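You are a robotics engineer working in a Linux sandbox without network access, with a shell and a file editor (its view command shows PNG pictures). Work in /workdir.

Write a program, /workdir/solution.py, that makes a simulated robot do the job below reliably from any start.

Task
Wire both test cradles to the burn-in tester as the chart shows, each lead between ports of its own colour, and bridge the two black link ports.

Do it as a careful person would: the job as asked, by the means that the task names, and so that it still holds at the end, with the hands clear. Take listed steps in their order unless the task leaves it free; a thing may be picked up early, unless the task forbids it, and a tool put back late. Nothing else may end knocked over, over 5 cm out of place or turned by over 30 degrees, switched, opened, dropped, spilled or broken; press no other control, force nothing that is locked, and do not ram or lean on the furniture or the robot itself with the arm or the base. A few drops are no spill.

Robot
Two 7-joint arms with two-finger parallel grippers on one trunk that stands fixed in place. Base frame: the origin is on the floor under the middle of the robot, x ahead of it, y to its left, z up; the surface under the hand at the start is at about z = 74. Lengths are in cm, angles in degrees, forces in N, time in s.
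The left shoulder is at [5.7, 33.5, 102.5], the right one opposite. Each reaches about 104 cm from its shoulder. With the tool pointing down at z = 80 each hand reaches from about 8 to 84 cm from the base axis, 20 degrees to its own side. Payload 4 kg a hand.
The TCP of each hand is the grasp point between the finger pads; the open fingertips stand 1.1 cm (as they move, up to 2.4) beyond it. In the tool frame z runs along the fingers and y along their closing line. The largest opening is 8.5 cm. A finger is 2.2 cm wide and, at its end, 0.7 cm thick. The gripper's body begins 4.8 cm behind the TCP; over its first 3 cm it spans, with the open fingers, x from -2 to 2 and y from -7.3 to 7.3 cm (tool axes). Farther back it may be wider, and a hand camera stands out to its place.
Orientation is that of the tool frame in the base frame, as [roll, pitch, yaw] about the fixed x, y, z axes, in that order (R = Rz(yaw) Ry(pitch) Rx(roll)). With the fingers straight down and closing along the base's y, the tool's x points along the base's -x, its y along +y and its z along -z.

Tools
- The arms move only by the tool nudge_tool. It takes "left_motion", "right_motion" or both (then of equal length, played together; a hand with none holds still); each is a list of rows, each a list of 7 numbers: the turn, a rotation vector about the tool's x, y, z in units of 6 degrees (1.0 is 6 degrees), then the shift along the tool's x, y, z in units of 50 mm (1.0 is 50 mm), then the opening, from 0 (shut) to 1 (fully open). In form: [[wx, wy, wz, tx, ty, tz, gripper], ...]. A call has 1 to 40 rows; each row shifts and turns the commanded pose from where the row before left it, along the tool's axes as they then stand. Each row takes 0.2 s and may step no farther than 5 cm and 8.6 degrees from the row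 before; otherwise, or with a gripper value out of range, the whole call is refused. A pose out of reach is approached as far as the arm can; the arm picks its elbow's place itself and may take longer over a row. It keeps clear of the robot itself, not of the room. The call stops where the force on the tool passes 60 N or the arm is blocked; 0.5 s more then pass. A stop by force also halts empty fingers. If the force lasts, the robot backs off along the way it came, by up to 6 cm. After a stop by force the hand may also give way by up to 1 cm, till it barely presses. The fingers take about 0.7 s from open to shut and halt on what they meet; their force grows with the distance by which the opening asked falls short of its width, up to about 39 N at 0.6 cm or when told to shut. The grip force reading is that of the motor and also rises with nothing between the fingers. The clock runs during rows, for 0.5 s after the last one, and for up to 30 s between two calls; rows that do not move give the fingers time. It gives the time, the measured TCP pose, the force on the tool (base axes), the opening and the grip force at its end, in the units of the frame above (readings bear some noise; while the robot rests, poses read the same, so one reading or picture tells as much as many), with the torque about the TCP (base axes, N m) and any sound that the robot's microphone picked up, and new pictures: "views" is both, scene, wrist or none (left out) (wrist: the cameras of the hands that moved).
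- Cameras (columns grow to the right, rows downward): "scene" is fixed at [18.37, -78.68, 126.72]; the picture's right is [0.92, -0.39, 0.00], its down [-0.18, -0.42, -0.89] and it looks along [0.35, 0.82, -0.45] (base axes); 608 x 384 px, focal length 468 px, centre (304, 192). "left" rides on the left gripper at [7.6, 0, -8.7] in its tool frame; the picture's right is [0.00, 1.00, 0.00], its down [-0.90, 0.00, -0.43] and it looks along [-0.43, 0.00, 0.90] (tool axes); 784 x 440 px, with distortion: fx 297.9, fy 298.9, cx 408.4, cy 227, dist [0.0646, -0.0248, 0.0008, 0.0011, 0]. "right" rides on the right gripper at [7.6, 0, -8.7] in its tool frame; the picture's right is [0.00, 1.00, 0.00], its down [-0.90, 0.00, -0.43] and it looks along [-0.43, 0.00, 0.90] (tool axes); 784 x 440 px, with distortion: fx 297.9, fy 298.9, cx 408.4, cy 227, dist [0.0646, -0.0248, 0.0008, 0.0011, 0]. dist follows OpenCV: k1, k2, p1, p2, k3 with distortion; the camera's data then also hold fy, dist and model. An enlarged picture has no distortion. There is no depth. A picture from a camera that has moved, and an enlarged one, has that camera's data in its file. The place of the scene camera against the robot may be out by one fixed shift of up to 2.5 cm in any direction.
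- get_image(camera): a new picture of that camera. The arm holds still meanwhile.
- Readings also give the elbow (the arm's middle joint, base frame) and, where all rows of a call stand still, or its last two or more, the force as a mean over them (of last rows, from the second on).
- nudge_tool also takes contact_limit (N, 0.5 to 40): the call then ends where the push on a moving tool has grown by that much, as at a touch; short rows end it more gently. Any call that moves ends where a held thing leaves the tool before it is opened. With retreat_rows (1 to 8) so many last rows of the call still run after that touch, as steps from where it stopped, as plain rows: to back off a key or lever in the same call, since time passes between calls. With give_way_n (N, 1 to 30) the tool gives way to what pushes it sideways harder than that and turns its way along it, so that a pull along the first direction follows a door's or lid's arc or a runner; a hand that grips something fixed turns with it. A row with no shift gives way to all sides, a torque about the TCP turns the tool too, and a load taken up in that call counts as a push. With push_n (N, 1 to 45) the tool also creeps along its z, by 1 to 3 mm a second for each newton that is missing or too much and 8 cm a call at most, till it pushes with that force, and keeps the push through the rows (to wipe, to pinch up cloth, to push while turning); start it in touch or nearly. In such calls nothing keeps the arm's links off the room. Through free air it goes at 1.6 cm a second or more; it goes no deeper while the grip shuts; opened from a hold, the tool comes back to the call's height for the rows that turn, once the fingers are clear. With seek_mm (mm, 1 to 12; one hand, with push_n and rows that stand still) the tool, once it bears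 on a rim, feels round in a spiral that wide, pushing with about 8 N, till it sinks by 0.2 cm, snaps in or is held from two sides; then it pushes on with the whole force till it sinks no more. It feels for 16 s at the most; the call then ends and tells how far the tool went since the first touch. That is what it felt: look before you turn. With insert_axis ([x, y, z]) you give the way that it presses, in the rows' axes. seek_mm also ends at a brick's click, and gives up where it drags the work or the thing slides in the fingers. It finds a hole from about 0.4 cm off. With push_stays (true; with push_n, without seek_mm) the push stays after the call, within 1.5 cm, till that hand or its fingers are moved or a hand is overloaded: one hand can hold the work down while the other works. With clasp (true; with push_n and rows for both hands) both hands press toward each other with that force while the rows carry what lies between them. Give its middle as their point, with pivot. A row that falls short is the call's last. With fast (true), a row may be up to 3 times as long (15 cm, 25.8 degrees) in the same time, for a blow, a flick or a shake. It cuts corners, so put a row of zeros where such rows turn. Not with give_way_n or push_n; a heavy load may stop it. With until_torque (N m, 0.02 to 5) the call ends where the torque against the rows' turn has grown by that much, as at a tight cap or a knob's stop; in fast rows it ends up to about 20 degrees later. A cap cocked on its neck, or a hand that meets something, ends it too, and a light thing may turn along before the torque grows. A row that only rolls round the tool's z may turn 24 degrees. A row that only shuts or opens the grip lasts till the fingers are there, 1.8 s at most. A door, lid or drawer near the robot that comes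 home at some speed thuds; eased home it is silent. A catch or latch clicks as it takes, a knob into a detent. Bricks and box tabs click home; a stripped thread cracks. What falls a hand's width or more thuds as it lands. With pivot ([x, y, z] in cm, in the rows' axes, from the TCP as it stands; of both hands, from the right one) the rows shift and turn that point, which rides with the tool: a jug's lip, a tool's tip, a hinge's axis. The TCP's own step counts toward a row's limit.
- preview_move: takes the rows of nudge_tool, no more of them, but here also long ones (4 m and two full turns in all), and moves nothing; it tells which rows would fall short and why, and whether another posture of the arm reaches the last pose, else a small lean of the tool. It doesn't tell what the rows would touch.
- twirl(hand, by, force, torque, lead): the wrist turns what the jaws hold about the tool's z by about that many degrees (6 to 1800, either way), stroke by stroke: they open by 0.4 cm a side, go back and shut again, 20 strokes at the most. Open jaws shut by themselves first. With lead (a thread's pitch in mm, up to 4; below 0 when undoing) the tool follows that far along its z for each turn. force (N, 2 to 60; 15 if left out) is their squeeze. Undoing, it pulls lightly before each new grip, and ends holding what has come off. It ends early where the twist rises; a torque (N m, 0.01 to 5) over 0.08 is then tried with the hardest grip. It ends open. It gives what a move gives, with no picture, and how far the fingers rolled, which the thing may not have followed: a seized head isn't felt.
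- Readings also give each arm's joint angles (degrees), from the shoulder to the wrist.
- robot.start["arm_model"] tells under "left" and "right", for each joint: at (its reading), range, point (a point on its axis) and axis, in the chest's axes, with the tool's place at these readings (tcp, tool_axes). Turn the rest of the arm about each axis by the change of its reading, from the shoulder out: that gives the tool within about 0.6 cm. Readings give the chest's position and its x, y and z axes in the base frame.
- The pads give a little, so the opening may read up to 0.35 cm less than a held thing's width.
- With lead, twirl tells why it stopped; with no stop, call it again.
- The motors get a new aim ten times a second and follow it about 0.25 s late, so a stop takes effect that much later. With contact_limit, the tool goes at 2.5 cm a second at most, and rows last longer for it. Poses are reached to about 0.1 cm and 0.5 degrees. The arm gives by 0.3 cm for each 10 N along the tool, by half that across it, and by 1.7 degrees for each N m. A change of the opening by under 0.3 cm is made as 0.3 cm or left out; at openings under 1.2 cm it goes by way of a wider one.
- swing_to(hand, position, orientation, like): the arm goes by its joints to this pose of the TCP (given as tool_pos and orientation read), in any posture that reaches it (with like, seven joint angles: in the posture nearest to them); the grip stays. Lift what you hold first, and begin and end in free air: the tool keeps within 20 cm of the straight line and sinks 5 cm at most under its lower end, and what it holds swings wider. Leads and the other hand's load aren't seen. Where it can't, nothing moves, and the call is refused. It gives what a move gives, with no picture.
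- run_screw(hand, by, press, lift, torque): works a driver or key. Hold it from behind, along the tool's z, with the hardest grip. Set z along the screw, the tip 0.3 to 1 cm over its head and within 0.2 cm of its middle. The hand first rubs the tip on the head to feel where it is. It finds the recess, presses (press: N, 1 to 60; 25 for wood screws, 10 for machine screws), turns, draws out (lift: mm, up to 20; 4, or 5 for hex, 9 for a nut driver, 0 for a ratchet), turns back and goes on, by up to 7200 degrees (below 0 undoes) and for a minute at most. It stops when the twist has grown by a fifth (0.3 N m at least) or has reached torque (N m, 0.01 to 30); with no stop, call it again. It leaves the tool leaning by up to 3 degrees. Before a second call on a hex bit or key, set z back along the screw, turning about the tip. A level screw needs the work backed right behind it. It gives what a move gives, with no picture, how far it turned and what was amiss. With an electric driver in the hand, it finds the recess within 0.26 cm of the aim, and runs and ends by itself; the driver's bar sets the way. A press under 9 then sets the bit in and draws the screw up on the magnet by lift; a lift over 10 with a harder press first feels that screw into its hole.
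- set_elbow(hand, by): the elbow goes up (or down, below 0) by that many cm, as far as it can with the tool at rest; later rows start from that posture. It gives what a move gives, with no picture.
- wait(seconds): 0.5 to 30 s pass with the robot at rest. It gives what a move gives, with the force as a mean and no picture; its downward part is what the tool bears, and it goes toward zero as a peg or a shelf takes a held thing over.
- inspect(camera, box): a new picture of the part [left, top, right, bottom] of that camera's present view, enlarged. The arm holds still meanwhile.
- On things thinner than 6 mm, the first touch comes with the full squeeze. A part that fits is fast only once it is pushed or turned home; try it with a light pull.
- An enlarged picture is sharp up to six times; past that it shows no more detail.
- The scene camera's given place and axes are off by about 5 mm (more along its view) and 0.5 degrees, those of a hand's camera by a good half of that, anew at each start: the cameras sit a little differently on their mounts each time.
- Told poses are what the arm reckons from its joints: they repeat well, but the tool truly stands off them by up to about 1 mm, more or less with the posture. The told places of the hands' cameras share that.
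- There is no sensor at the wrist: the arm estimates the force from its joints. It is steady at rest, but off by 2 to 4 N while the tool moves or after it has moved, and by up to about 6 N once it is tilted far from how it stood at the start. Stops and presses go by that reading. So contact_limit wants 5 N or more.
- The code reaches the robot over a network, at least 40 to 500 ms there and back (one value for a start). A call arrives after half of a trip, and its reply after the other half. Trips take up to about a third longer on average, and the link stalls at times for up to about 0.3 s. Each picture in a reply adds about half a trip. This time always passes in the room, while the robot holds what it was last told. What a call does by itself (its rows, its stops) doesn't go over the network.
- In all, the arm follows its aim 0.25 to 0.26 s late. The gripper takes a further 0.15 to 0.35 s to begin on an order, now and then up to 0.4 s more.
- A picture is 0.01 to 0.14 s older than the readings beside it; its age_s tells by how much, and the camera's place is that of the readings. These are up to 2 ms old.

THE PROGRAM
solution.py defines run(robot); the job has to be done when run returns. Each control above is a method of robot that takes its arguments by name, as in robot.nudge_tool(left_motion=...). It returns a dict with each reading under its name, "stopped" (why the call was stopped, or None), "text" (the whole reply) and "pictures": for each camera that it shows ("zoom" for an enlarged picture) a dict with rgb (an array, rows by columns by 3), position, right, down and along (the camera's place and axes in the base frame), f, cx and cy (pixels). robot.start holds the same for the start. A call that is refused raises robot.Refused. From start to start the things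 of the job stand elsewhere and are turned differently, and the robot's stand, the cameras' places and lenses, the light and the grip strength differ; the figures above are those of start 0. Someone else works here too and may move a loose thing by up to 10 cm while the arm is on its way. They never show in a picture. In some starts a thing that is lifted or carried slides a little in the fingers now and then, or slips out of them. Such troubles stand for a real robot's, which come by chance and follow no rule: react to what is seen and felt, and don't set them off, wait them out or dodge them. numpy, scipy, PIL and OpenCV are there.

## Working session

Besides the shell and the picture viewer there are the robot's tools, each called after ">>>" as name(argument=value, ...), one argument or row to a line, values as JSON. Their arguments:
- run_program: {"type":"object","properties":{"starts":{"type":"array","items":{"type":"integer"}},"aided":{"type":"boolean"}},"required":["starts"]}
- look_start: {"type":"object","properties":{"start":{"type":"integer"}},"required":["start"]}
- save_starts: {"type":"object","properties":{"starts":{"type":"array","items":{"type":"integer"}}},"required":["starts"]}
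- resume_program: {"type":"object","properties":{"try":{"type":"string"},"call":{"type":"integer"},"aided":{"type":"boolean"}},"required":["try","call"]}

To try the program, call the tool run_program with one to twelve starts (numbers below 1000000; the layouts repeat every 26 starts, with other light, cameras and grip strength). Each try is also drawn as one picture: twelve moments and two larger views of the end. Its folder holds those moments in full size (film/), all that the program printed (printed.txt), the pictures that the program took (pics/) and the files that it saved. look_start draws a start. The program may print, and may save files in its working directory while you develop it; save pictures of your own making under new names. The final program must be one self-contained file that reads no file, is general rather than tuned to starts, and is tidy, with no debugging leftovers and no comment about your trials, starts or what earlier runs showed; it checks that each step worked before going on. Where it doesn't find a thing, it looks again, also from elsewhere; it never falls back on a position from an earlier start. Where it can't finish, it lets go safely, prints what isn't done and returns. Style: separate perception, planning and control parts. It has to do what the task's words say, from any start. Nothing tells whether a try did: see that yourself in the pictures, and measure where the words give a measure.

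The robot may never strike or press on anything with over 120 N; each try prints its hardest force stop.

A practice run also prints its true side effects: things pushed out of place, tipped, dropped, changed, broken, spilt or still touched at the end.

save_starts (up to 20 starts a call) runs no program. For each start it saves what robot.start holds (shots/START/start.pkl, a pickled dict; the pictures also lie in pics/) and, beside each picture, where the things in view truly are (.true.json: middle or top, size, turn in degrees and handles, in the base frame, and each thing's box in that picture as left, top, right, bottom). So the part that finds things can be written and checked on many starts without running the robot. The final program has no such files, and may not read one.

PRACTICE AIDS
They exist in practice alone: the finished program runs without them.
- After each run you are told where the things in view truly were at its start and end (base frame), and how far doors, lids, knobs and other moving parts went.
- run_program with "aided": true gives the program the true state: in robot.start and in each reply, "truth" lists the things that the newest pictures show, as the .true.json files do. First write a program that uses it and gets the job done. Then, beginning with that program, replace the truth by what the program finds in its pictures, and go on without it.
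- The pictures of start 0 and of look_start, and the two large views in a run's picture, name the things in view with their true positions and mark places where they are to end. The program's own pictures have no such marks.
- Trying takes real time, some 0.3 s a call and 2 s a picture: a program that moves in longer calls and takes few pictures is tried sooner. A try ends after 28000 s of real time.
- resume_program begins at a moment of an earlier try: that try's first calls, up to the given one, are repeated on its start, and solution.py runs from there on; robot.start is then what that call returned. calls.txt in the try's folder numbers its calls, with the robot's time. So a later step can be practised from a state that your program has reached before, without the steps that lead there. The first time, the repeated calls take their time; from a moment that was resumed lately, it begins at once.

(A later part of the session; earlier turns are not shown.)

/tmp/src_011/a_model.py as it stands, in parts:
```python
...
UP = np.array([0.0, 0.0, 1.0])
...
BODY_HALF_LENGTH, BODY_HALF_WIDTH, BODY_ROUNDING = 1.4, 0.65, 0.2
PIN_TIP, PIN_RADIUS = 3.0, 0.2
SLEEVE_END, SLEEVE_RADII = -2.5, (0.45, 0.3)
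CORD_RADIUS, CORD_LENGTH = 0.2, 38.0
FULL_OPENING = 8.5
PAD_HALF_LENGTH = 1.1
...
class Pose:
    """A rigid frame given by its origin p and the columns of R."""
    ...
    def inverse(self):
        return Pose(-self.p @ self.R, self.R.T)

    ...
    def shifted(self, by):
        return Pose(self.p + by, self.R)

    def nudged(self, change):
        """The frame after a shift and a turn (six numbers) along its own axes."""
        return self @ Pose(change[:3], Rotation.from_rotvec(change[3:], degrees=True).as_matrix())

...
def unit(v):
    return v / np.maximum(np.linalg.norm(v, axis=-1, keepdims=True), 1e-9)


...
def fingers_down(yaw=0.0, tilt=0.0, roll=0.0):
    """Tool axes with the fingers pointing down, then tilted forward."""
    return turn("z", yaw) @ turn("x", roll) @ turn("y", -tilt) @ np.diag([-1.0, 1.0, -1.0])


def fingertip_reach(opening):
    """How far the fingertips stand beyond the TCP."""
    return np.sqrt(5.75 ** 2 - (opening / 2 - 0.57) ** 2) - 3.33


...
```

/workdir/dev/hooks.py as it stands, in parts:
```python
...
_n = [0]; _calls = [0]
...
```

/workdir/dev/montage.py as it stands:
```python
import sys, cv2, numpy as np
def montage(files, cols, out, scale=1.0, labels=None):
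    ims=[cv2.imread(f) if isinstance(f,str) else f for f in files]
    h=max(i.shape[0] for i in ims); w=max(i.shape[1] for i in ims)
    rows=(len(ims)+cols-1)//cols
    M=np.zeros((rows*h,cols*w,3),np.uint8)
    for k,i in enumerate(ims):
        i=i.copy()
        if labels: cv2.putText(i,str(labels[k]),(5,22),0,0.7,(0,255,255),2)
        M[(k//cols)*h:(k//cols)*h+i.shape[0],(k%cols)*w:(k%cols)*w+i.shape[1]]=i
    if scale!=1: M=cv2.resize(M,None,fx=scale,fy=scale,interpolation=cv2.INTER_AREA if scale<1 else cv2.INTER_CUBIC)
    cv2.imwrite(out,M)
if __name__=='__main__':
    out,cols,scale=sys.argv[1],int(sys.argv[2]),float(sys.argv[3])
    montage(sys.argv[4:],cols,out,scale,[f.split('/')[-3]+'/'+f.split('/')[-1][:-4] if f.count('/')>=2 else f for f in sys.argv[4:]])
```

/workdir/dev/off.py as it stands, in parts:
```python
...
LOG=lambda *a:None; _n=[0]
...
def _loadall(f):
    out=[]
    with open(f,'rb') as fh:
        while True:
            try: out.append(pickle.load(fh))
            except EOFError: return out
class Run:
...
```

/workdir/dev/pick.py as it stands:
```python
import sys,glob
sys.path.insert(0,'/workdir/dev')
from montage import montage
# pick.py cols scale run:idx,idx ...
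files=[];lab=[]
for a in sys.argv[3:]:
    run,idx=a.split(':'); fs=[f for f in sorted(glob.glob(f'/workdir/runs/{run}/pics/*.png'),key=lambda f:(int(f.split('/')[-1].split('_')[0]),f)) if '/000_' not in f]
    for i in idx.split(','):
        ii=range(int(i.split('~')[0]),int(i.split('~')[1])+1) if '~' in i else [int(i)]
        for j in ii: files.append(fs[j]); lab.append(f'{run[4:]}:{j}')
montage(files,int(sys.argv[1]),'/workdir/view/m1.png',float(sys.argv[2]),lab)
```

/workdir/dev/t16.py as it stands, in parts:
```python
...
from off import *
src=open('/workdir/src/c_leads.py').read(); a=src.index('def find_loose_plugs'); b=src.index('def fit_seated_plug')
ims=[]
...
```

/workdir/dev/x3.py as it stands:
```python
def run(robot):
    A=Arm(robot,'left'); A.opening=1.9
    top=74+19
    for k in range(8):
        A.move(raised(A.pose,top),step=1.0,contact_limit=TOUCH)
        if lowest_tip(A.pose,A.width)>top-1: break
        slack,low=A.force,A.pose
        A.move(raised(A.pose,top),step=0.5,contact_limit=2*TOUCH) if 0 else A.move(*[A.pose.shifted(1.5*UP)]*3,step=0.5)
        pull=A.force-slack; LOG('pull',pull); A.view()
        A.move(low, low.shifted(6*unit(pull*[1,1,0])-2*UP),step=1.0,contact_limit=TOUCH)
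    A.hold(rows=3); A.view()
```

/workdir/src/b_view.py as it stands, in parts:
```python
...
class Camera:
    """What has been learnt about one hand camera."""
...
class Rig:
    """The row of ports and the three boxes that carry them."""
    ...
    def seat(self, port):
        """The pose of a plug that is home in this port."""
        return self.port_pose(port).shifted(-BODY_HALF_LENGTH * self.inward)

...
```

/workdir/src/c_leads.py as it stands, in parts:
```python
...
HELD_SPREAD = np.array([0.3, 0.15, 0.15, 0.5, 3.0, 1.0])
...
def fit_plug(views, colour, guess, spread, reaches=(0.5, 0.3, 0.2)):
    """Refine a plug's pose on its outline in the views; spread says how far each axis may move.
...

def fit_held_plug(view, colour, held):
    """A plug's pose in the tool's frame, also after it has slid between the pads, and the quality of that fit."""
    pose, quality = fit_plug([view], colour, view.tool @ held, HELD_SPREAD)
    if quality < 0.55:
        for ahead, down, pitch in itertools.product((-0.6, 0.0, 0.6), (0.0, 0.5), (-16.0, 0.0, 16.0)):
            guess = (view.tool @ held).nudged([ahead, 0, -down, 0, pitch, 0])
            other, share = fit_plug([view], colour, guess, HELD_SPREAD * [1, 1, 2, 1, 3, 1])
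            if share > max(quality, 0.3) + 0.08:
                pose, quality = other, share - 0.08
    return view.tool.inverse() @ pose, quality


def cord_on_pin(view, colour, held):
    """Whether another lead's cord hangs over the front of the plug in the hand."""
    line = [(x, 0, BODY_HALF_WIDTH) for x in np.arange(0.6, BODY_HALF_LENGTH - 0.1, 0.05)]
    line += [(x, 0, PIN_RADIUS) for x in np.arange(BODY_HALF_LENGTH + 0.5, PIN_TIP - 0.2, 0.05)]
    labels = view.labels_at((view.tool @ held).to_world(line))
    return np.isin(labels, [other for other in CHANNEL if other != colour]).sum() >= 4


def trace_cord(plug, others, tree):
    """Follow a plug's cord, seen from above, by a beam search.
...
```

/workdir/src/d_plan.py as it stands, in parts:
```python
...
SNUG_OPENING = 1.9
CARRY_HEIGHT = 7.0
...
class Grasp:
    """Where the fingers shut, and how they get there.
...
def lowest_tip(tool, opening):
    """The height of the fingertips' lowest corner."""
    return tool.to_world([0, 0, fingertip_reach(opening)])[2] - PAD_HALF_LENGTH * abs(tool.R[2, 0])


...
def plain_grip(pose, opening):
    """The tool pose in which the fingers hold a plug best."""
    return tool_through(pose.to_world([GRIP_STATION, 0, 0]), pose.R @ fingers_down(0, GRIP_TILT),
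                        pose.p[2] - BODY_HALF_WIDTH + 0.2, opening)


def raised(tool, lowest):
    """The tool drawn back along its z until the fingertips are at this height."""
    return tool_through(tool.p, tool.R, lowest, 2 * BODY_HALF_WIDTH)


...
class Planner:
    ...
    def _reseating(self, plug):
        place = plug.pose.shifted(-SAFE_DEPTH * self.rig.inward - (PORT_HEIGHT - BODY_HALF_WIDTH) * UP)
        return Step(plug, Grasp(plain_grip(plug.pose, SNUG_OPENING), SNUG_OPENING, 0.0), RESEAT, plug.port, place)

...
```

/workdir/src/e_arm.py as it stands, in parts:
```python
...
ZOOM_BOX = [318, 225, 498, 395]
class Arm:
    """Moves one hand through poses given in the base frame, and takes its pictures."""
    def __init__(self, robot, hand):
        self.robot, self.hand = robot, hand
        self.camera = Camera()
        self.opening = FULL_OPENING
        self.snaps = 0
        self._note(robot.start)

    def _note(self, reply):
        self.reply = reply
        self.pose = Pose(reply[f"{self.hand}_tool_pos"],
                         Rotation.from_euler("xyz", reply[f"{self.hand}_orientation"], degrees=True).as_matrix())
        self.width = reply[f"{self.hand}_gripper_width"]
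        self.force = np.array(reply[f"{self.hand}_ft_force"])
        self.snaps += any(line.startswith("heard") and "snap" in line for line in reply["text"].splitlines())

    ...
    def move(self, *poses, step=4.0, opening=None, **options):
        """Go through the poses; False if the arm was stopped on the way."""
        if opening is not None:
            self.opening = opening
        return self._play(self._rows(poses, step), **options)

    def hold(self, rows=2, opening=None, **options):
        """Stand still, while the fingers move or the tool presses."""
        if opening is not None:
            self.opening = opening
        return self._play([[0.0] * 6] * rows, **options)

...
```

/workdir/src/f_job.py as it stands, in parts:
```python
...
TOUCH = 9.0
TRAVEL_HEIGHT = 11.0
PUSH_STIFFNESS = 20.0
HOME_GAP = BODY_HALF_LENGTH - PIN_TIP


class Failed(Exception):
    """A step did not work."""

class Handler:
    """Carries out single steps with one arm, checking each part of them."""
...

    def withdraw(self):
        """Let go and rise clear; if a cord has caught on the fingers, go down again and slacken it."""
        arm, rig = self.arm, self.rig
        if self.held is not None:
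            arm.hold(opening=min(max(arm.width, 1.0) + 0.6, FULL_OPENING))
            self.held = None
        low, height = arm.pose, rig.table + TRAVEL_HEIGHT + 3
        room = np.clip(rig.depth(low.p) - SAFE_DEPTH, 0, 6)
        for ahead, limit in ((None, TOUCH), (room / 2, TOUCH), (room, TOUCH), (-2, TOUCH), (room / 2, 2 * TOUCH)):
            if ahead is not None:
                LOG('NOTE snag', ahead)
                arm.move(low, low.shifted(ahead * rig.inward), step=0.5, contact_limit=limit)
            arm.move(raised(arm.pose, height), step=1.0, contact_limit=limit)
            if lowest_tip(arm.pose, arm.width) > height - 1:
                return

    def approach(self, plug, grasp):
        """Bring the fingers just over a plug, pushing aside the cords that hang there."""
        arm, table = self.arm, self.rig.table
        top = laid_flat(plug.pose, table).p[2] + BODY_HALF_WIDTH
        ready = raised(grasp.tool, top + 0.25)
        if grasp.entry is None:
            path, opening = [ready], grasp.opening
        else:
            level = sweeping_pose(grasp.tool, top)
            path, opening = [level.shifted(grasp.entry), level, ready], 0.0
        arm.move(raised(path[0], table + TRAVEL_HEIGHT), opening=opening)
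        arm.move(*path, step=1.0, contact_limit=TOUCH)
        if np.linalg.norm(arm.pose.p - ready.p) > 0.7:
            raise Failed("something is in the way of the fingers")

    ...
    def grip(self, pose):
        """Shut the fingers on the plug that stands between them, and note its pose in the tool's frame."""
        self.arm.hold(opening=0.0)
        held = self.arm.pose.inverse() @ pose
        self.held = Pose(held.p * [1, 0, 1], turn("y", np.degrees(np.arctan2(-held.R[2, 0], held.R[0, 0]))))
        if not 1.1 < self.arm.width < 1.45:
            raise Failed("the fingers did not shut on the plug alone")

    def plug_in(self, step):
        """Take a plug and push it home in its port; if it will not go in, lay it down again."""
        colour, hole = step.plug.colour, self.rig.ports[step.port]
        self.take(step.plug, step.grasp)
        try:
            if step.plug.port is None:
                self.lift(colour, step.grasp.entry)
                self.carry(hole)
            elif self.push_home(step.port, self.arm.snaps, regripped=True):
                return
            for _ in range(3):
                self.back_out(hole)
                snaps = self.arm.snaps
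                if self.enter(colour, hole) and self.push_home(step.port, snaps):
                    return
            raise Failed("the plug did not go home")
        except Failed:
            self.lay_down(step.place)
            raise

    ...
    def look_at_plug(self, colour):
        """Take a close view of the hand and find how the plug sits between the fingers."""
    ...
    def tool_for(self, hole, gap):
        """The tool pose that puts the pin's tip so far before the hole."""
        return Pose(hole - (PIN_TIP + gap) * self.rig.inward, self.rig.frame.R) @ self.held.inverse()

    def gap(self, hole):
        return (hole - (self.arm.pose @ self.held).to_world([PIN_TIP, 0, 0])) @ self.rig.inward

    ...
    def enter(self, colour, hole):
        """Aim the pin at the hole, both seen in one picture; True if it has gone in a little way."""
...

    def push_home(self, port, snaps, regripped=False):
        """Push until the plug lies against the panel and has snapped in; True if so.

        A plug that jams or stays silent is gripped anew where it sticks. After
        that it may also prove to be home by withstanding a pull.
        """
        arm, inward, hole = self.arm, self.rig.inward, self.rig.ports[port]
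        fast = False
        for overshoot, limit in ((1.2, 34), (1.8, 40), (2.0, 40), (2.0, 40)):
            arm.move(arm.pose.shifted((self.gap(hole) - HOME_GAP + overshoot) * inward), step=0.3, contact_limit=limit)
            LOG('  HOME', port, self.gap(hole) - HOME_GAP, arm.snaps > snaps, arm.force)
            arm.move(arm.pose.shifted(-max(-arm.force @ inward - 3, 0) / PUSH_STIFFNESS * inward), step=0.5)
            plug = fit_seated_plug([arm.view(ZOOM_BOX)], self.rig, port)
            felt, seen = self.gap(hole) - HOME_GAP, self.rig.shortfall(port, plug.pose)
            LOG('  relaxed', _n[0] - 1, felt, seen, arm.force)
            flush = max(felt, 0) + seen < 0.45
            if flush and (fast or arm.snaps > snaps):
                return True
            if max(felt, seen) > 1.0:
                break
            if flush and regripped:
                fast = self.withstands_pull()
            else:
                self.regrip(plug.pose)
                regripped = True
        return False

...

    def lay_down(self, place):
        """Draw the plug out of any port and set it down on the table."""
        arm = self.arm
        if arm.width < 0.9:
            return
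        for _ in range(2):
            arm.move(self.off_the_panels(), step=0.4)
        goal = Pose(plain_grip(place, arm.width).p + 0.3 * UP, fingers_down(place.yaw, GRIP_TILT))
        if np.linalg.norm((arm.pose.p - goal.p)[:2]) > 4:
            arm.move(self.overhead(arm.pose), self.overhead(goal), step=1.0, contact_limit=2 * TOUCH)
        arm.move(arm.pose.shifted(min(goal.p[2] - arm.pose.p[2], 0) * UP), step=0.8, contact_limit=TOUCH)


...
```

View /workdir/view/m1.png

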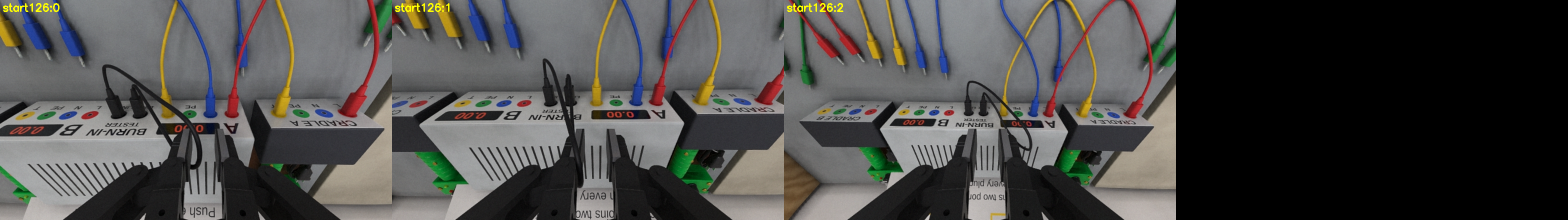

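```bash
cd /workdir/runs; show(){ sed -n "/^SCENE $2 /,/^SCENE/p" 013_start$1/log.txt | sed -n '/^STEP/,$p' | grep -A60 -m1 "^  hole\|^  HOME" | grep -v "w 8.[45]" | sed 's/   mv . t [0-9.]* //; s/contact_limit/cl/; s/j7 [-0-9.]*//' | cut -c1-150; }; show 119 59; ls 013_start127/film; cd ../dev;  python pick.py 4 0.5 013_start127:119~123 013_start119:68~73 013_start127:66
```

```text
  hole [392.72, 332.18]
2 {'cl': 9.0} [65.18, 4.99, 80.28] [-179.9, 9.1, 179.9] F [1.9, 1.7, 3.3] w 1.27  []
5 {'cl': 9.0} [66.18, 4.99, 80.26] [-180.0, 9.1, 180.0] F [-2.2, 1.6, 3.3] w 1.27  []
  gap -0.55 [-2.2, 1.6, 3.3]
8 {'cl': 34} [67.21, 4.98, 80.28] [179.6, 7.9, 179.8] F [-26.1, 8.5, 10.3] w 1.32  ['heard: snap']
  HOME 8 0.06 True [-26.1, 8.5, 10.3]
3 {} [67.19, 5.0, 80.22] [-180.0, 8.8, 179.9] F [-5.6, 3.1, 4.8] w 1.32  []
  relaxed 68 0.05 0.54 [-5.6, 3.1, 4.8]
NOTE regrip
2 {} [67.18, 4.99, 80.22] [-180.0, 8.8, 179.9] F [-0.3, 0.5, 1.5] w 1.88  []
2 {'cl': 9.0} [66.92, 4.8, 80.27] [-179.9, 9.9, 179.9] F [2.1, 0.6, 2.1] w 1.88  []
2 {} [66.9, 4.98, 80.26] [179.9, 10.2, -179.8] F [-0.2, -0.1, 1.9] w 1.27  []
8 {'cl': 40} [67.07, 4.94, 80.27] [178.9, 7.2, 179.7] F [-33.8, 5.2, 11.9] w 1.32  []
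  HOME 8 0.48 True [-33.8, 5.2, 11.9]
4 {} [66.98, 4.97, 80.19] [179.6, 8.9, -180.0] F [-13.4, 4.7, 5.6] w 1.32  []
  relaxed 69 0.51 0.9 [-13.4, 4.7, 5.6]
NOTE regrip
2 {} [66.98, 4.97, 80.2] [179.7, 8.8, -179.9] F [0.5, 1.0, 1.9] w 1.88  []
2 {'cl': 9.0} [67.16, 4.74, 80.36] [-180.0, 11.5, -179.8] F [3.1, 3.5, 1.7] w 1.88  []
2 {} [67.12, 4.96, 80.35] [-179.9, 11.6, -179.7] F [2.4, 4.7, 3.3] w 1.32  []
10 {'cl': 40} [67.33, 4.95, 80.4] [178.8, 8.3, 179.8] F [-2.4, 2.2, 3.4] w 1.32  ["stopped in row 10 (left hand): the force on the tool changed by as 
  HOME 8 0.82 True [-2.4, 2.2, 3.4]
1 {} [67.33, 4.95, 80.4] [178.8, 8.3, 179.8] F [-2.3, 2.2, 3.3] w 1.32  []
  relaxed 70 0.82 0.28 [-2.3, 2.2, 3.3]
NOTE regrip
2 {} [67.33, 4.96, 80.4] [178.9, 8.4, 179.8] F [0.6, -0.3, 0.6] w 1.88  []
1 {'cl': 9.0} [67.07, 4.79, 80.26] [179.8, 9.9, 179.9] F [4.1, 0.8, 0.7] w 1.88  []
2 {} [67.06, 4.97, 80.29] [179.6, 9.9, -180.0] F [1.9, 1.6, 2.3] w 1.27  []
8 {'cl': 40} [67.18, 4.95, 80.31] [178.7, 7.1, 179.6] F [-33.1, 6.6, 11.5] w 1.32  []
  HOME 8 0.27 True [-33.1, 6.6, 11.5]
4 {} [67.12, 4.98, 80.23] [179.3, 8.7, 179.8] F [-10.8, 3.5, 6.0] w 1.32  []
  relaxed 71 0.26 0.46 [-10.8, 3.5, 6.0]
NOTE regrip
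2 {} [67.12, 4.98, 80.24] [179.3, 8.6, 179.8] F [2.5, -1.4, 1.9] w 1.88  []
1 {'cl': 9.0} [67.45, 4.79, 80.28] [-179.5, 11.4, -179.9] F [0.1, 2.7, 1.8] w 1.85  []
2 {} [67.49, 4.97, 80.3] [-179.9, 11.3, -179.6] F [0.6, 4.6, 2.5] w 1.27  []
7 {} [64.98, 4.67, 80.3] [-179.5, 11.4, -179.9] F [4.0, -0.3, 0.5] w 1.27  ['heard: pop']
  sight 72 q 0.7 [0.31, -0.13, 0.07] [-0.01, -0.02, 0.16]
  hole [409.62, 297.77]
2 {'cl': 9.0} [65.49, 4.99, 80.13] [-179.5, 11.3, -179.9] F [1.2, -1.4, 1.1] w 1.27  []
5 {'cl': 9.0} [66.58, 4.98, 80.28] [179.8, 11.2, 180.0] F [-4.0, 0.7, 4.8] w 1.27  []
  gap -0.53 [-4.0, 0.7, 4.8]
8 {'cl': 34} [67.56, 4.95, 80.33] [179.2, 9.9, 179.8] F [-28.4, 9.0, 14.1] w 1.27  ['heard: snap']
  HOME 8 0.13 True [-28.4, 9.0, 14.1]
3 {} [67.51, 4.99, 80.28] [179.8, 11.0, 180.0] F [-3.7, 1.7, 6.3] w 1.27  []
  relaxed 73 0.14 0.14 [-3.7, 1.7, 6.3]
2 {} [67.51, 4.99, 80.28] [179.8, 11.1, 180.0] F [0.4, 0.3, 2.5] w 1.88  []
11 {'cl': 9.0} [65.63, 4.98, 90.41] [179.8, 11.1, 180.0] F [2.9, 0.7, 1.4] w 1.88  []
SCENE 74 cpu 3.7 wall 58910 blu(61.3,-6.7,0.7|6 q0.92) blu(61.7,-2.6,0.7|6 q0.84) gre(55.2,33.6,0.7|-19 q1.00) gre(57.4,37.1,0.7|-19 q0.99) yel(59.6,-
00_0s.png
01_57s.png
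02_118s.png
03_194s.png
04_309s.png
05_485s.png
06_741s.png
07_915s.png
08_1134s.png
09_1408s.png
10_1826s.png
11_2232s.png
```

View /workdir/view/m1.png

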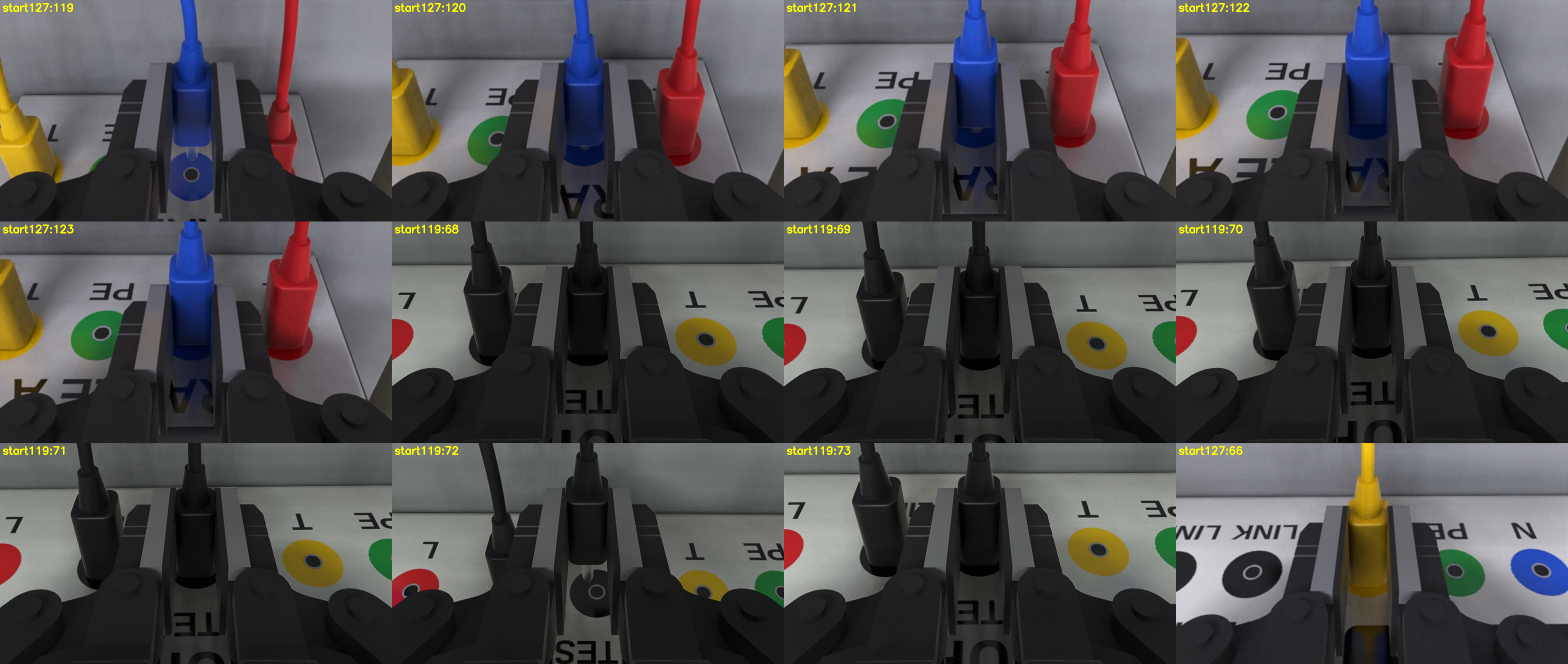

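```bash
cd /workdir/runs; cat > ../dev/call.py <<'E'
import sys,re
# call.py run pattern : the call number of the last move before the log line that starts with the pattern
run,pat=sys.argv[1:3]; t=None
for l in open(f'/workdir/runs/{run}/log.txt'):
    if l.startswith('   mv'): t=float(l.split()[3])
    if l.strip().startswith(pat): break
print([l.strip() for l in open(f'/workdir/runs/{run}/calls.txt') if abs(float(l.split()[1])-t)<0.35])
E
python ../dev/call.py 013_start127 "relaxed 120"; python ../dev/call.py 013_start127 "relaxed 123"; python ../dev/call.py 013_start119 "relaxed 100"; python ../dev/call.py 013_start119 "ready 157"; sed -n "/^SCENE 306 /,/^SCENE 322/p" 013_start128/log.txt | sed -n '/^STEP/,$p' | grep -v "w 8.[45]" | sed 's/   mv . t [0-9.]* //; s/contact_limit/cl/; s/j7 [-0-9.]*//' | cut -c1-260 | sed -n 6,40p; cd ../dev; python pick.py 4 0.5 013_start128:312~315,316,327~329
```

```text
['371 655.0 s nudge_tool', '372 655.1 s inspect']
['387 676.9 s nudge_tool', '388 677.1 s inspect']
['303 514.2 s nudge_tool', '304 514.4 s inspect']
['481 829.7 s nudge_tool', '482 829.8 s get_image']
4 {'cl': 9.0} [55.34, -17.9, 76.85] [179.5, 10.1, 114.2] F [-0.7, 1.8, 5.9] w 2.59  []
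2 {} [55.15, -17.97, 76.84] [179.9, 10.1, 114.2] F [-2.3, 1.3, 6.2] w 1.33  []
11 {'cl': 12.0} [55.05, -14.0, 83.34] [179.9, 10.1, 114.3] F [-0.7, 2.6, -0.7] w 1.33  []
  sight 313 q 0.6 [-0.19, 0.04, -0.05] [0.0, 0.06, 0.09]
NOTE cord on pin 313
17 {'cl': 12.0} [53.68, -11.15, 83.65] [179.8, 10.1, 114.3] F [-0.6, 1.5, 0.6] w 1.33  []
  sight 314 q 0.62 [0.05, 0.01, -0.04] [0.01, 4.2, 0.06]
16 {'cl': 12.0} [64.5, -12.57, 80.4] [-180.0, 14.2, 179.6] F [0.5, 1.9, 1.2] w 1.3  []
  sight 315 q 0.8 [0.01, -0.0, 0.01] [0.01, -0.15, 0.02]
  hole [386.44, 265.93]
2 {'cl': 9.0} [65.22, -12.56, 80.49] [179.9, 14.2, -179.9] F [-0.8, 2.1, 0.4] w 1.3  []
5 {'cl': 9.0} [65.88, -12.5, 80.48] [180.0, 13.9, 179.6] F [-5.9, 1.0, 2.9] w 1.3  []
  gap -0.23 [-5.9, 1.0, 2.9]
4 {'push_n': 12, 'seek_mm': 4, 'insert_axis': [-0.9706956757822046, 0.006547245665354712, 0.240222893563305]} [66.61, -12.66, 81.23] [179.9, 14.5, 179.7] F [-1.6, 2.0, 0.5] w 0.0  ['the right tool went since the first touch: [0.72, -0.18, 0.75]', 'stopped in r
  seek gap -0.98
6 {} [64.24, -12.65, 81.22] [179.9, 14.5, 179.7] F [-1.1, 2.1, -0.5] w 0.0  []
2 {} [64.25, -12.62, 81.24] [179.9, 14.5, 179.7] F [-1.2, 2.1, -0.3] w 1.58  []
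10 {'cl': 9.0} [61.81, -12.68, 90.58] [179.9, 14.5, 179.7] F [-1.1, 1.1, 0.7] w 1.58  []
FAILED the plug would not come out again
SCENE 316 cpu 4.62 wall 60754 gre(58.8,-27.8,0.8|-19 q1.00) gre(59.9,-23.5,0.7|-18 q0.93)
OUT
  plan cpu 0.51 753
STEP red [66.74, -12.54, 78.23] 0 port 14 cost -6.0 0.0 open 1.9 tip 3.77 entry None place [58.24, -12.53, 74.66] tow False rank 0
6 {} [64.53, -12.35, 87.48] [179.9, 9.9, 180.0] F [-0.7, 1.6, 0.6] w 1.91  []
6 {'cl': 9.0} [65.63, -12.7, 81.82] [-179.9, 10.3, -180.0] F [-1.4, 2.1, 0.7] w 1.91  []
2 {} [65.62, -12.69, 81.81] [-179.9, 10.3, -180.0] F [-1.4, 2.1, 0.7] w 1.91  []
4 {'cl': 9.0} [65.83, -12.58, 80.31] [179.9, 9.7, 180.0] F [0.4, 2.1, 1.6] w 1.91  []
2 {} [65.82, -12.44, 80.47] [179.9, 9.8, -180.0] F [-1.1, 2.8, 3.5] w 0.0  []
2 {} [65.93, -12.51, 80.36] [179.9, 9.8, -180.0] F [0.0, 2.9, 1.5] w 1.58  []
11 {'cl': 9.0} [64.07, -12.46, 90.46] [179.9, 9.8, -180.0] F [-0.7, 1.0, 1.4] w 1.58  []
FAILED the fingers did not shut on the plug alone
SCENE 322 cpu 5.0 wall 60787 gre(58.8,-27.8,0.8|-19 q1.00) gre(59.9,-23.5,0.7|-17 q0.98)
```

View /workdir/view/m1.png

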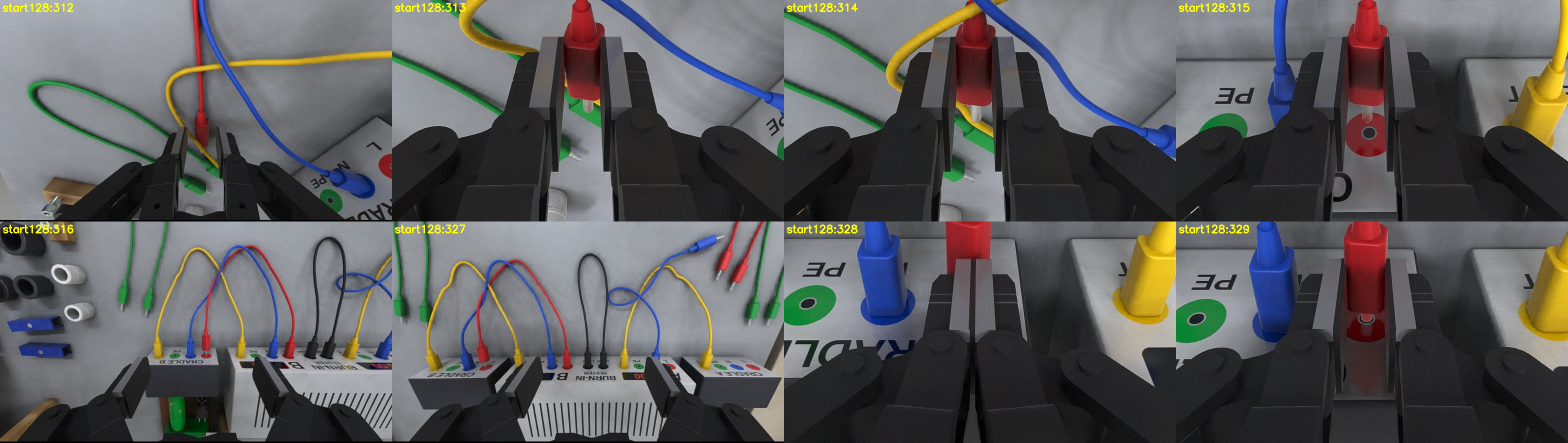

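```bash
cd /workdir/runs; python - <<'E'
import glob,re
for d in sorted(glob.glob('0[01]*_start*')):
    try: L=open(d+'/log.txt').read().split('\n')
    except: continue
    out=[]
    for i,l in enumerate(L):
        if l.startswith('FAILED the fingers did not shut'):
            for k in range(i-3,i-8,-1):
                m=re.search(r'2 \{\} .* w (\S+) j7',L[k])
                if m: out.append(m[1]); break
    if out and d[-3:] not in('119','128'): print(d,out)
E
grep "since the first touch" 013_start128/log.txt | cut -c230-700 | tail -3; grep -h "left the\|leaves\|slipped\|thud" 01[13]*/log.txt | sed 's/.*j7 [-0-9.]* //' | cut -c1-200 | sort | uniq -c
```

```text
008_start0 ['3.0']
011_start107 ['1.88']
013_start120 ['0.0']
ce the first touch: [0.93, -0.01, 0.14]', 'stopped in row 4 (left hand): it sank and bears again, or is held from two sides; the commanded pose is now the measured one']
nce the first touch: [0.72, -0.18, 0.75]', 'stopped in row 4 (right hand): the held thing left the tool; the commanded pose is now the measured one']
nce the first touch: [0.87, 0.02, 0.17]', 'stopped in row 4 (left hand): it sank and bears again, or is held from two sides; the commanded pose is now the measured one']
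      1 ['heard: thud', 'stops so far: 5, the hardest at 69 N', 'stopped in row 8 (right hand): the held thing left the tool; the commanded pose is now the measured one']
      1 ['stopped in row 1 (right hand): the held thing left the tool; the commanded pose is now the measured one']
      1 ['stopped in row 6 (left hand): the held thing left the tool; the commanded pose is now the measured one']
      1 ['stopped in row 6 (right hand): the held thing left the tool; the commanded pose is now the measured one']
      1 ['stopped in row 8 (left hand): the held thing left the tool; the commanded pose is now the measured one']
      1 ['stopped in row 8 (right hand): the held thing left the tool; the commanded pose is now the measured one']
      1 ['the right tool went since the first touch: [0.72, -0.18, 0.75]', 'stopped in row 4 (right hand): the held thing left the tool; the commanded pose is now the measured one']
      1 ['the right tool went since the first touch: [1.49, 0.09, 0.78]', 'stopped in row 4 (right hand): the held thing left the tool; the commanded pose is now the measured one']
```

```bash
cd /workdir/runs; for f in $(grep -l "left the tool" 01[13]*/log.txt); do echo "=== $f"; grep -B5 -A2 "left the tool" $f | sed 's/   mv . t [0-9.]* //; s/contact_limit/cl/; s/j7 [-0-9.]*//; s/the commanded pose.*//; s/insert_axis[^}]*//' | cut -c1-190; done
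```

```text
=== 011_start106/log.txt
  ready 275 q 1.0 [0.05, 0.01, -0.0] 0.04
4 {'cl': 9.0} [48.09, -26.21, 76.7] [-179.8, 10.0, 141.2] F [1.3, 2.6, 2.9] w 2.55  []
2 {} [48.09, -26.21, 76.72] [-179.8, 10.1, 141.2] F [1.4, 2.5, 3.1] w 1.29  []
8 {'cl': 12.0} [47.18, -25.46, 83.51] [-179.8, 10.1, 141.2] F [1.3, 0.8, 2.0] w 1.08  []
  sight 276 q 0.0 [0.0, -0.0, 0.0] [-0.0, -0.0, 0.0]
1 {} [47.17, -25.46, 83.48] [-179.8, 10.0, 141.2] F [1.3, 0.8, 2.3] w 0.0  ['stopped in row 1 (right hand): the held thing left the tool; 
1 {} [47.17, -25.46, 83.48] [-179.8, 10.1, 141.2] F [1.2, 0.8, 2.4] w 0.0  []
9 {'cl': 9.0} [47.22, -25.36, 77.54] [179.9, 10.4, 141.3] F [1.3, 2.0, 2.2] w 0.0  ["stopped in row 9 (right hand): the force on the tool changed by as much as was asked; 
=== 013_start120/log.txt
  sight 212 q 0.75 [0.03, -0.0, -0.03] [0.0, 0.87, 0.02]
  hole [396.92, 314.99]
2 {'cl': 9.0} [60.23, -25.7, 80.27] [180.0, 11.2, -179.7] F [-0.5, -0.6, 0.6] w 1.27  []
5 {'cl': 9.0} [60.26, -25.7, 80.37] [179.9, 11.4, -179.7] F [-1.1, -1.0, 1.7] w 1.27  ["stopped in row 4 (right hand): the force on the tool changed by as much as was asked; 
  gap 0.4 [-1.1, -1.0, 1.7]
4 {'push_n': 12, 'seek_mm': 4, '} [61.74, -25.62, 81.08] [-179.5, 8.0, 179.7] F [0.7, -1.7, 2.8] w 0.0  ['the right tool went since the first touch: [1.49, 0.09, 0.78]', 'stopped in row 4 (r
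  seek gap -0.95
6 {} [59.41, -25.61, 81.0] [-179.5, 8.0, 179.6] F [1.8, -0.3, 2.5] w 0.0  []
=== 013_start126/log.txt
15 {'cl': 9.0} [50.01, 4.74, 78.11] [179.7, 10.1, 179.0] F [2.7, 2.6, 0.5] w 0.0  []
2 {} [49.99, 4.71, 78.13] [179.7, 10.1, 179.0] F [2.9, 2.4, 1.5] w 2.6  []
  ready 156 q 1.0 [0.06, -0.03, -0.0] 0.44
4 {'cl': 9.0} [50.11, 4.55, 76.93] [179.7, 10.1, 179.4] F [2.4, 2.5, 2.4] w 2.6  []
2 {} [50.13, 4.59, 76.96] [-179.8, 10.3, 179.5] F [3.6, 1.8, 2.7] w 1.28  []
11 {'cl': 12.0} [48.75, 1.88, 78.85] [-179.9, 10.5, 179.7] F [2.3, 1.3, -0.3] w 1.36  ['stopped in row 6 (left hand): the held thing left the tool; 
1 {} [48.74, 1.9, 78.84] [-180.0, 10.5, 179.7] F [2.3, 1.3, -0.2] w 1.36  []
1 {} [48.74, 1.9, 78.84] [-180.0, 10.5, 179.7] F [2.2, 1.2, -0.1] w 1.36  []
--
10 {'cl': 9.0} [54.8, -7.14, 78.21] [179.8, 10.1, 179.2] F [0.2, 0.1, 2.1] w 2.6  ['stops so far: 5, the hardest at 69 N']
2 {} [54.81, -7.15, 78.25] [179.8, 10.2, 179.2] F [0.3, 0.3, 2.1] w 2.6  ['stops so far: 5, the hardest at 69 N']
  ready 236 q 1.0 [0.02, -0.06, -0.0] 0.4
4 {'cl': 9.0} [55.11, -7.4, 76.64] [-180.0, 9.7, 179.7] F [0.1, 0.0, 2.9] w 2.6  ['stops so far: 5, the hardest at 69 N']
2 {} [55.12, -7.42, 76.66] [-180.0, 9.7, 179.7] F [0.1, -0.1, 3.2] w 1.28  ['stops so far: 5, the hardest at 69 N']
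8 {'cl': 12.0} [53.99, -7.41, 83.61] [-180.0, 9.7, 179.7] F [-0.3, 0.5, 1.6] w 0.0  ['heard: thud', 'stops so far: 5, the hardest at 69 N', 'stopped in row 8 (right hand): the held thing lef
2 {} [53.98, -7.41, 83.61] [-180.0, 9.7, 179.7] F [-0.3, 0.5, 1.6] w 1.61  ['stops so far: 5, the hardest at 69 N']
8 {'cl': 9.0} [52.72, -7.41, 90.59] [-180.0, 9.7, 179.7] F [0.6, -0.1, 1.5] w 1.61  ['stops so far: 5, the hardest at 69 N']
=== 013_start127/log.txt
10 {'cl': 9.0} [57.41, -1.79, 78.14] [-179.8, 9.9, 176.8] F [-4.3, 1.6, 1.0] w 2.65  []
2 {} [57.41, -1.76, 78.15] [-179.8, 9.9, 176.8] F [-4.4, 1.6, 1.0] w 2.65  []
  ready 284 q 1.0 [-0.0, -0.01, -0.0] 0.55
4 {'cl': 9.0} [57.72, -1.76, 76.76] [180.0, 10.2, 177.2] F [-3.1, 0.4, 0.5] w 2.65  []
2 {} [57.71, -1.74, 76.64] [179.9, 10.2, 177.2] F [-3.0, 0.3, -0.1] w 1.28  []
8 {'cl': 12.0} [56.66, -1.74, 82.92] [179.9, 10.3, 177.2] F [-3.8, 1.2, -1.0] w 0.0  ['stopped in row 8 (right hand): the held thing left the tool; 
2 {} [56.62, -1.8, 82.9] [179.9, 10.2, 177.2] F [-3.4, 1.6, -0.6] w 1.6  []
8 {'cl': 9.0} [55.24, -1.76, 90.64] [179.9, 10.2, 177.2] F [-5.4, 1.3, -2.6] w 1.6  []
=== 013_start128/log.txt
10 {'cl': 9.0} [50.14, 29.88, 78.08] [179.9, 9.7, 166.1] F [-0.3, -1.5, 1.7] w 2.59  []
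2 {} [50.13, 29.87, 78.11] [179.9, 9.7, 166.1] F [-0.3, -1.5, 1.8] w 2.59  []
  ready 89 q 1.0 [-0.02, -0.03, -0.0] -0.2
4 {'cl': 9.0} [50.37, 29.79, 76.71] [-180.0, 10.2, 166.1] F [1.3, 1.6, 0.7] w 2.59  []
2 {} [50.39, 29.8, 76.72] [-180.0, 10.2, 166.2] F [1.3, 1.5, 0.9] w 1.3  []
8 {'cl': 12.0} [49.21, 30.13, 83.48] [-180.0, 10.2, 166.2] F [1.9, -0.9, 0.1] w 0.0  ['stopped in row 8 (left hand): the held thing left the tool; 
2 {} [49.22, 30.13, 83.49] [-180.0, 10.2, 166.2] F [1.9, -0.7, 0.1] w 1.58  []
8 {'cl': 9.0} [48.04, 30.41, 90.63] [179.9, 10.3, 166.2] F [1.4, -0.7, -1.2] w 1.58  []
--
  sight 315 q 0.8 [0.01, -0.0, 0.01] [0.01, -0.15, 0.02]
  hole [386.44, 265.93]
2 {'cl': 9.0} [65.22, -12.56, 80.49] [179.9, 14.2, -179.9] F [-0.8, 2.1, 0.4] w 1.3  []
5 {'cl': 9.0} [65.88, -12.5, 80.48] [180.0, 13.9, 179.6] F [-5.9, 1.0, 2.9] w 1.3  []
  gap -0.23 [-5.9, 1.0, 2.9]
4 {'push_n': 12, 'seek_mm': 4, '} [66.61, -12.66, 81.23] [179.9, 14.5, 179.7] F [-1.6, 2.0, 0.5] w 0.0  ['the right tool went since the first touch: [0.72, -0.18, 0.75]', 'stopped in row 4 (
  seek gap -0.98
6 {} [64.24, -12.65, 81.22] [179.9, 14.5, 179.7] F [-1.1, 2.1, -0.5] w 0.0  []
--
6 {} [64.46, -12.43, 87.52] [179.7, 9.7, -179.9] F [-0.4, 3.0, 0.4] w 1.87  []
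6 {'cl': 9.0} [65.6, -12.65, 81.73] [180.0, 10.1, -180.0] F [0.0, 2.5, -0.2] w 1.84  []
2 {} [65.58, -12.62, 81.72] [180.0, 10.1, -180.0] F [0.0, 2.5, -0.2] w 1.84  []
4 {'cl': 9.0} [65.77, -12.51, 80.29] [180.0, 10.1, -180.0] F [-0.8, 2.1, 1.2] w 1.84  []
2 {} [65.77, -12.51, 80.29] [180.0, 10.1, -180.0] F [-0.8, 1.8, 1.1] w 1.33  []
9 {'cl': 34} [67.37, -12.3, 81.1] [179.8, 9.8, -179.9] F [-1.2, 2.7, 4.3] w 0.0  ['stopped in row 6 (right hand): the held thing left the tool; 
  HOME 14 -0.15 False [-1.2, 2.7, 4.3]
1 {} [67.37, -12.3, 81.11] [179.8, 9.8, -179.9] F [-1.0, 2.8, 4.2] w 0.0  []
```

```bash
cd /workdir; cp -r src /tmp/src_013b; python - <<'E'
import re
def sub(f,a,b):
    s=open(f).read(); assert s.count(a)==1,(f,a,s.count(a)); open(f,'w').write(s.replace(a,b))
def between(f,a,b,new):
    s=open(f).read(); i=s.index(a); j=s.index(b,i); open(f,'w').write(s[:i]+new+s[j:])
J='src/f_job.py'
between(J,'    def withdraw(self):','    def approach(','''    def withdraw(self):
        """Let go and rise clear. A cord that has caught on a finger is followed toward its ports till it slips off."""
        arm, height = self.arm, self.rig.table + CLEAR_HEIGHT
        if self.held is not None:
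            arm.hold(opening=min(max(arm.width, 1.0) + 0.6, FULL_OPENING))
            self.held = None
        for limit in TOUCH * np.array([1, 1, 1, 1, 1.5, 1.5, 2, 2, 2.5, 2.5]):
            arm.move(raised(arm.pose, height), step=1.0, contact_limit=float(limit))
            if lowest_tip(arm.pose, arm.width) > height - 1:
                return
            caught, slack = arm.pose, arm.force
            arm.move(*[caught.shifted(1.5 * UP)] * 3, step=0.5)
            pull = arm.force - slack
            LOG('NOTE snag', caught.p, pull)
            if np.linalg.norm(pull) > 4:
                drop = np.clip(lowest_tip(caught, arm.width) - self.rig.table - CARRY_HEIGHT, 0, 2)
                arm.move(caught, caught.shifted(6 * unit(pull * [1, 1, 0]) - drop * UP), step=1.0, contact_limit=TOUCH)

''')
sub(J,'TRAVEL_HEIGHT = 11.0\n','TRAVEL_HEIGHT, CLEAR_HEIGHT = 11.0, 19.0\n')
sub(J,'1.1 < self.arm.width < 1.45','1.1 < self.arm.width < 1.6')
sub(J,'''            elif self.push_home(step.port, self.arm.snaps, regripped=True):
                return
''','''            elif self.push_from_behind(step.port):
                return
''')
sub(J,'''                snaps = self.arm.snaps
                if self.enter(colour, hole) and self.push_home(step.port, snaps):
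''','''                if self.enter(colour, hole) and self.push_home(step.port):
''')
between(J,'    def push_home(','    def lay_down(','''    def push(self, port, force):
        """Push the plug toward its seat with about this force and ease off; returns how far it has still to go."""
        arm, inward, hole = self.arm, self.rig.inward, self.rig.ports[port]
        way = self.gap(hole) - HOME_GAP + force / PUSH_STIFFNESS
        arm.move(arm.pose.shifted(way * inward), step=0.3, contact_limit=min(force + 10, 40))
        LOG('  HOME', port, self.gap(hole) - HOME_GAP, arm.snapped, arm.force)
        arm.move(arm.pose.shifted(-max(-arm.force @ inward - 3, 0) / PUSH_STIFFNESS * inward), step=0.5)
        LOG('  relaxed', _n[0] - 1, self.gap(hole) - HOME_GAP, 0, arm.force)
        return self.gap(hole) - HOME_GAP

    def push_home(self, port):
        """Push the plug in until it snaps; if it jams or slides between the pads, go on from behind. True if home."""
        short = self.push(port, 24)
        return self.arm.snapped or short < 1.0 and self.push_from_behind(port)

    def push_from_behind(self, port):
        """Push on the shoulders of a plug that sticks in its port. True if it is home; if not, it is gripped again."""
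        arm, rig = self.arm, self.rig
        LOG('NOTE behind')
        arm.hold(opening=SNUG_OPENING)
        arm.snapped, self.held = False, ON_SHOULDERS
        behind = self.tool_for(rig.ports[port], 0.0)
        arm.move(behind.shifted(((arm.pose.p - behind.p) @ rig.inward) * rig.inward), behind, step=0.5, contact_limit=TOUCH)
        arm.hold(opening=SHOULDER_OPENING)
        for force in (30, 40):
            short = self.push(port, force)
            if arm.snapped:
                return True
        if abs(short) < 0.2:
            return True
        pose = rig.seat(port).shifted(-np.clip(short, 0, 1.2) * rig.inward)
        arm.move(arm.pose.shifted(-0.3 * rig.inward), step=0.5)
        arm.hold(opening=SNUG_OPENING)
        arm.move(deep_grip(pose), step=0.4, contact_limit=TOUCH)
        self.grip(pose)
        return False

''')
sub(J,'''        arm, rig = self.arm, self.rig
        view = self.look_at_plug(colour)
''','''        arm, rig = self.arm, self.rig
        arm.snapped = False
        view = self.look_at_plug(colour)
''')
sub(J,'HOME_GAP = BODY_HALF_LENGTH - PIN_TIP\n','''HOME_GAP = BODY_HALF_LENGTH - PIN_TIP
# The opening with which the pads pass a plug's sleeve but not its body, and the plug's pose in the tool's frame then.
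SHOULDER_OPENING = 0.95
ON_SHOULDERS = Pose([-BODY_HALF_LENGTH - PAD_HALF_LENGTH, 0, 1.5], fingers_down(0, 2)).inverse().inverse()
''')
sub(J,'Pose([-BODY_HALF_LENGTH - PAD_HALF_LENGTH, 0, 1.5], fingers_down(0, 2)).inverse().inverse()','Pose([-BODY_HALF_LENGTH - PAD_HALF_LENGTH, 0, 1.5], fingers_down()).inverse()')
A='src/e_arm.py'
sub(A,'        self.snaps = 0\n','        self.snapped = False\n')
sub(A,'self.snaps += any(','self.snapped |= any(')
P='src/d_plan.py'
sub(P,'''def raised(tool, lowest):''','''def deep_grip(pose):
    """The tool pose in which the fingers hold a plug that sticks in a port, even if it droops."""
    return plain_grip(pose, SNUG_OPENING).shifted(-0.5 * UP)


def raised(tool, lowest):''')
sub(P,'Grasp(plain_grip(plug.pose, SNUG_OPENING), SNUG_OPENING, 0.0)','Grasp(deep_grip(plug.pose), SNUG_OPENING, 0.0)')
L='src/c_leads.py'
between(L,'def fit_held_plug(','def cord_on_pin(','''def fit_held_plug(view, colour, held):
    """A plug's pose in the tool's frame, also after it has slid between the pads, and the quality of that fit.

    A plug that was taken by its edges is fitted so; its pose is given without that roll.
    """
    edgewise = view.opening > EDGEWISE_WIDTH
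    roll = np.array([0, 0, 0, 45.0 * edgewise, 0, 0])
    spread = np.maximum(HELD_SPREAD, edgewise * np.array([0, 0, 0, 3, 3, 3]))
    pose, quality = fit_plug([view], colour, (view.tool @ held).nudged(roll), spread)
    if quality < 0.55:
        for ahead, down, pitch in itertools.product((-0.6, 0.0, 0.6), (0.0, 0.5), (-16.0, 0.0, 16.0)):
            guess = (view.tool @ held).nudged([ahead, 0, -down, 0, pitch, 0]).nudged(roll)
            other, share = fit_plug([view], colour, guess, spread * [1, 1, 2, 1, 3, 1])
            if share > max(quality, 0.3) + 0.08:
                pose, quality = other, share - 0.08
    pose = view.tool.inverse() @ pose
    left = unit(np.cross(pose.R[:, 0], [0, 0, 1]))
    return Pose(pose.p, np.column_stack([pose.R[:, 0], left, np.cross(pose.R[:, 0], left)])), quality


''')
sub('src/a_model.py','PIN_TIP, PIN_RADIUS = 3.0, 0.2\n','EDGEWISE_WIDTH = 1.42\nPIN_TIP, PIN_RADIUS = 3.0, 0.2\n')
E
cd dev; python - <<'E'
from off import *
h=plain_grip(Pose([0,0,0],np.eye(3)),1.3).inverse(); print(h.p,h.R); x=h.R[:,0]; left=unit(np.cross(x,[0,0,1])); print(np.column_stack([x,left,np.cross(x,left)]))
print(ON_SHOULDERS.p,ON_SHOULDERS.R,fingertip_reach(0.95))
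E
cat > x3.py <<'E'

def mk(robot,run,first,hand='left'):
    rig=Rig(next(s for s in _loadall(f'/workdir/runs/{run}/scenes.pkl') if s[0][0]==first)[1])
E
python - <<'E'
from off import *
import pprint
for run,first in (('013_start127',111),('013_start119',91)):
    R=Run(run); s=next(s for s in R.S if s[0][0]==first); v=R.V[first]
    open(f'ctx_{run}.py','w').write(f'\nPORTS={s[1].round(4).tolist()}\nERR={v[1].round(4).tolist()}\nTC={v[2].tolist()}\n')
E
cat > x3.py <<'E'

def run(robot):
    A=Arm(robot,'left'); A.opening=0.0; A.camera=Camera(np.array(ERR),np.array(TC)); H=Handler(A,Rig(PORTS))
    port=int(np.argmin(abs(H.rig.ports[:,1]-A.pose.p[1])))
    A.view(ZOOM_BOX)
    LOG('RESULT',H.push_from_behind(port))
    A.view(ZOOM_BOX); A.view()
    H.withdraw()
E
./build.sh "dev/ctx_013_start127.py dev/x3.py"
```

```text
[-0.49  0.    2.24] [[-0.98  0.   -0.17]
 [ 0.    1.    0.  ]
 [ 0.17  0.   -0.98]]
[[-0.98  0.   -0.17]
 [ 0.    1.    0.  ]
 [ 0.17 -0.   -0.98]]
[-2.5  0.   1.5] [[-1.  0.  0.]
 [ 0.  1.  0.]
 [ 0.  0. -1.]] 2.419215163828885
```

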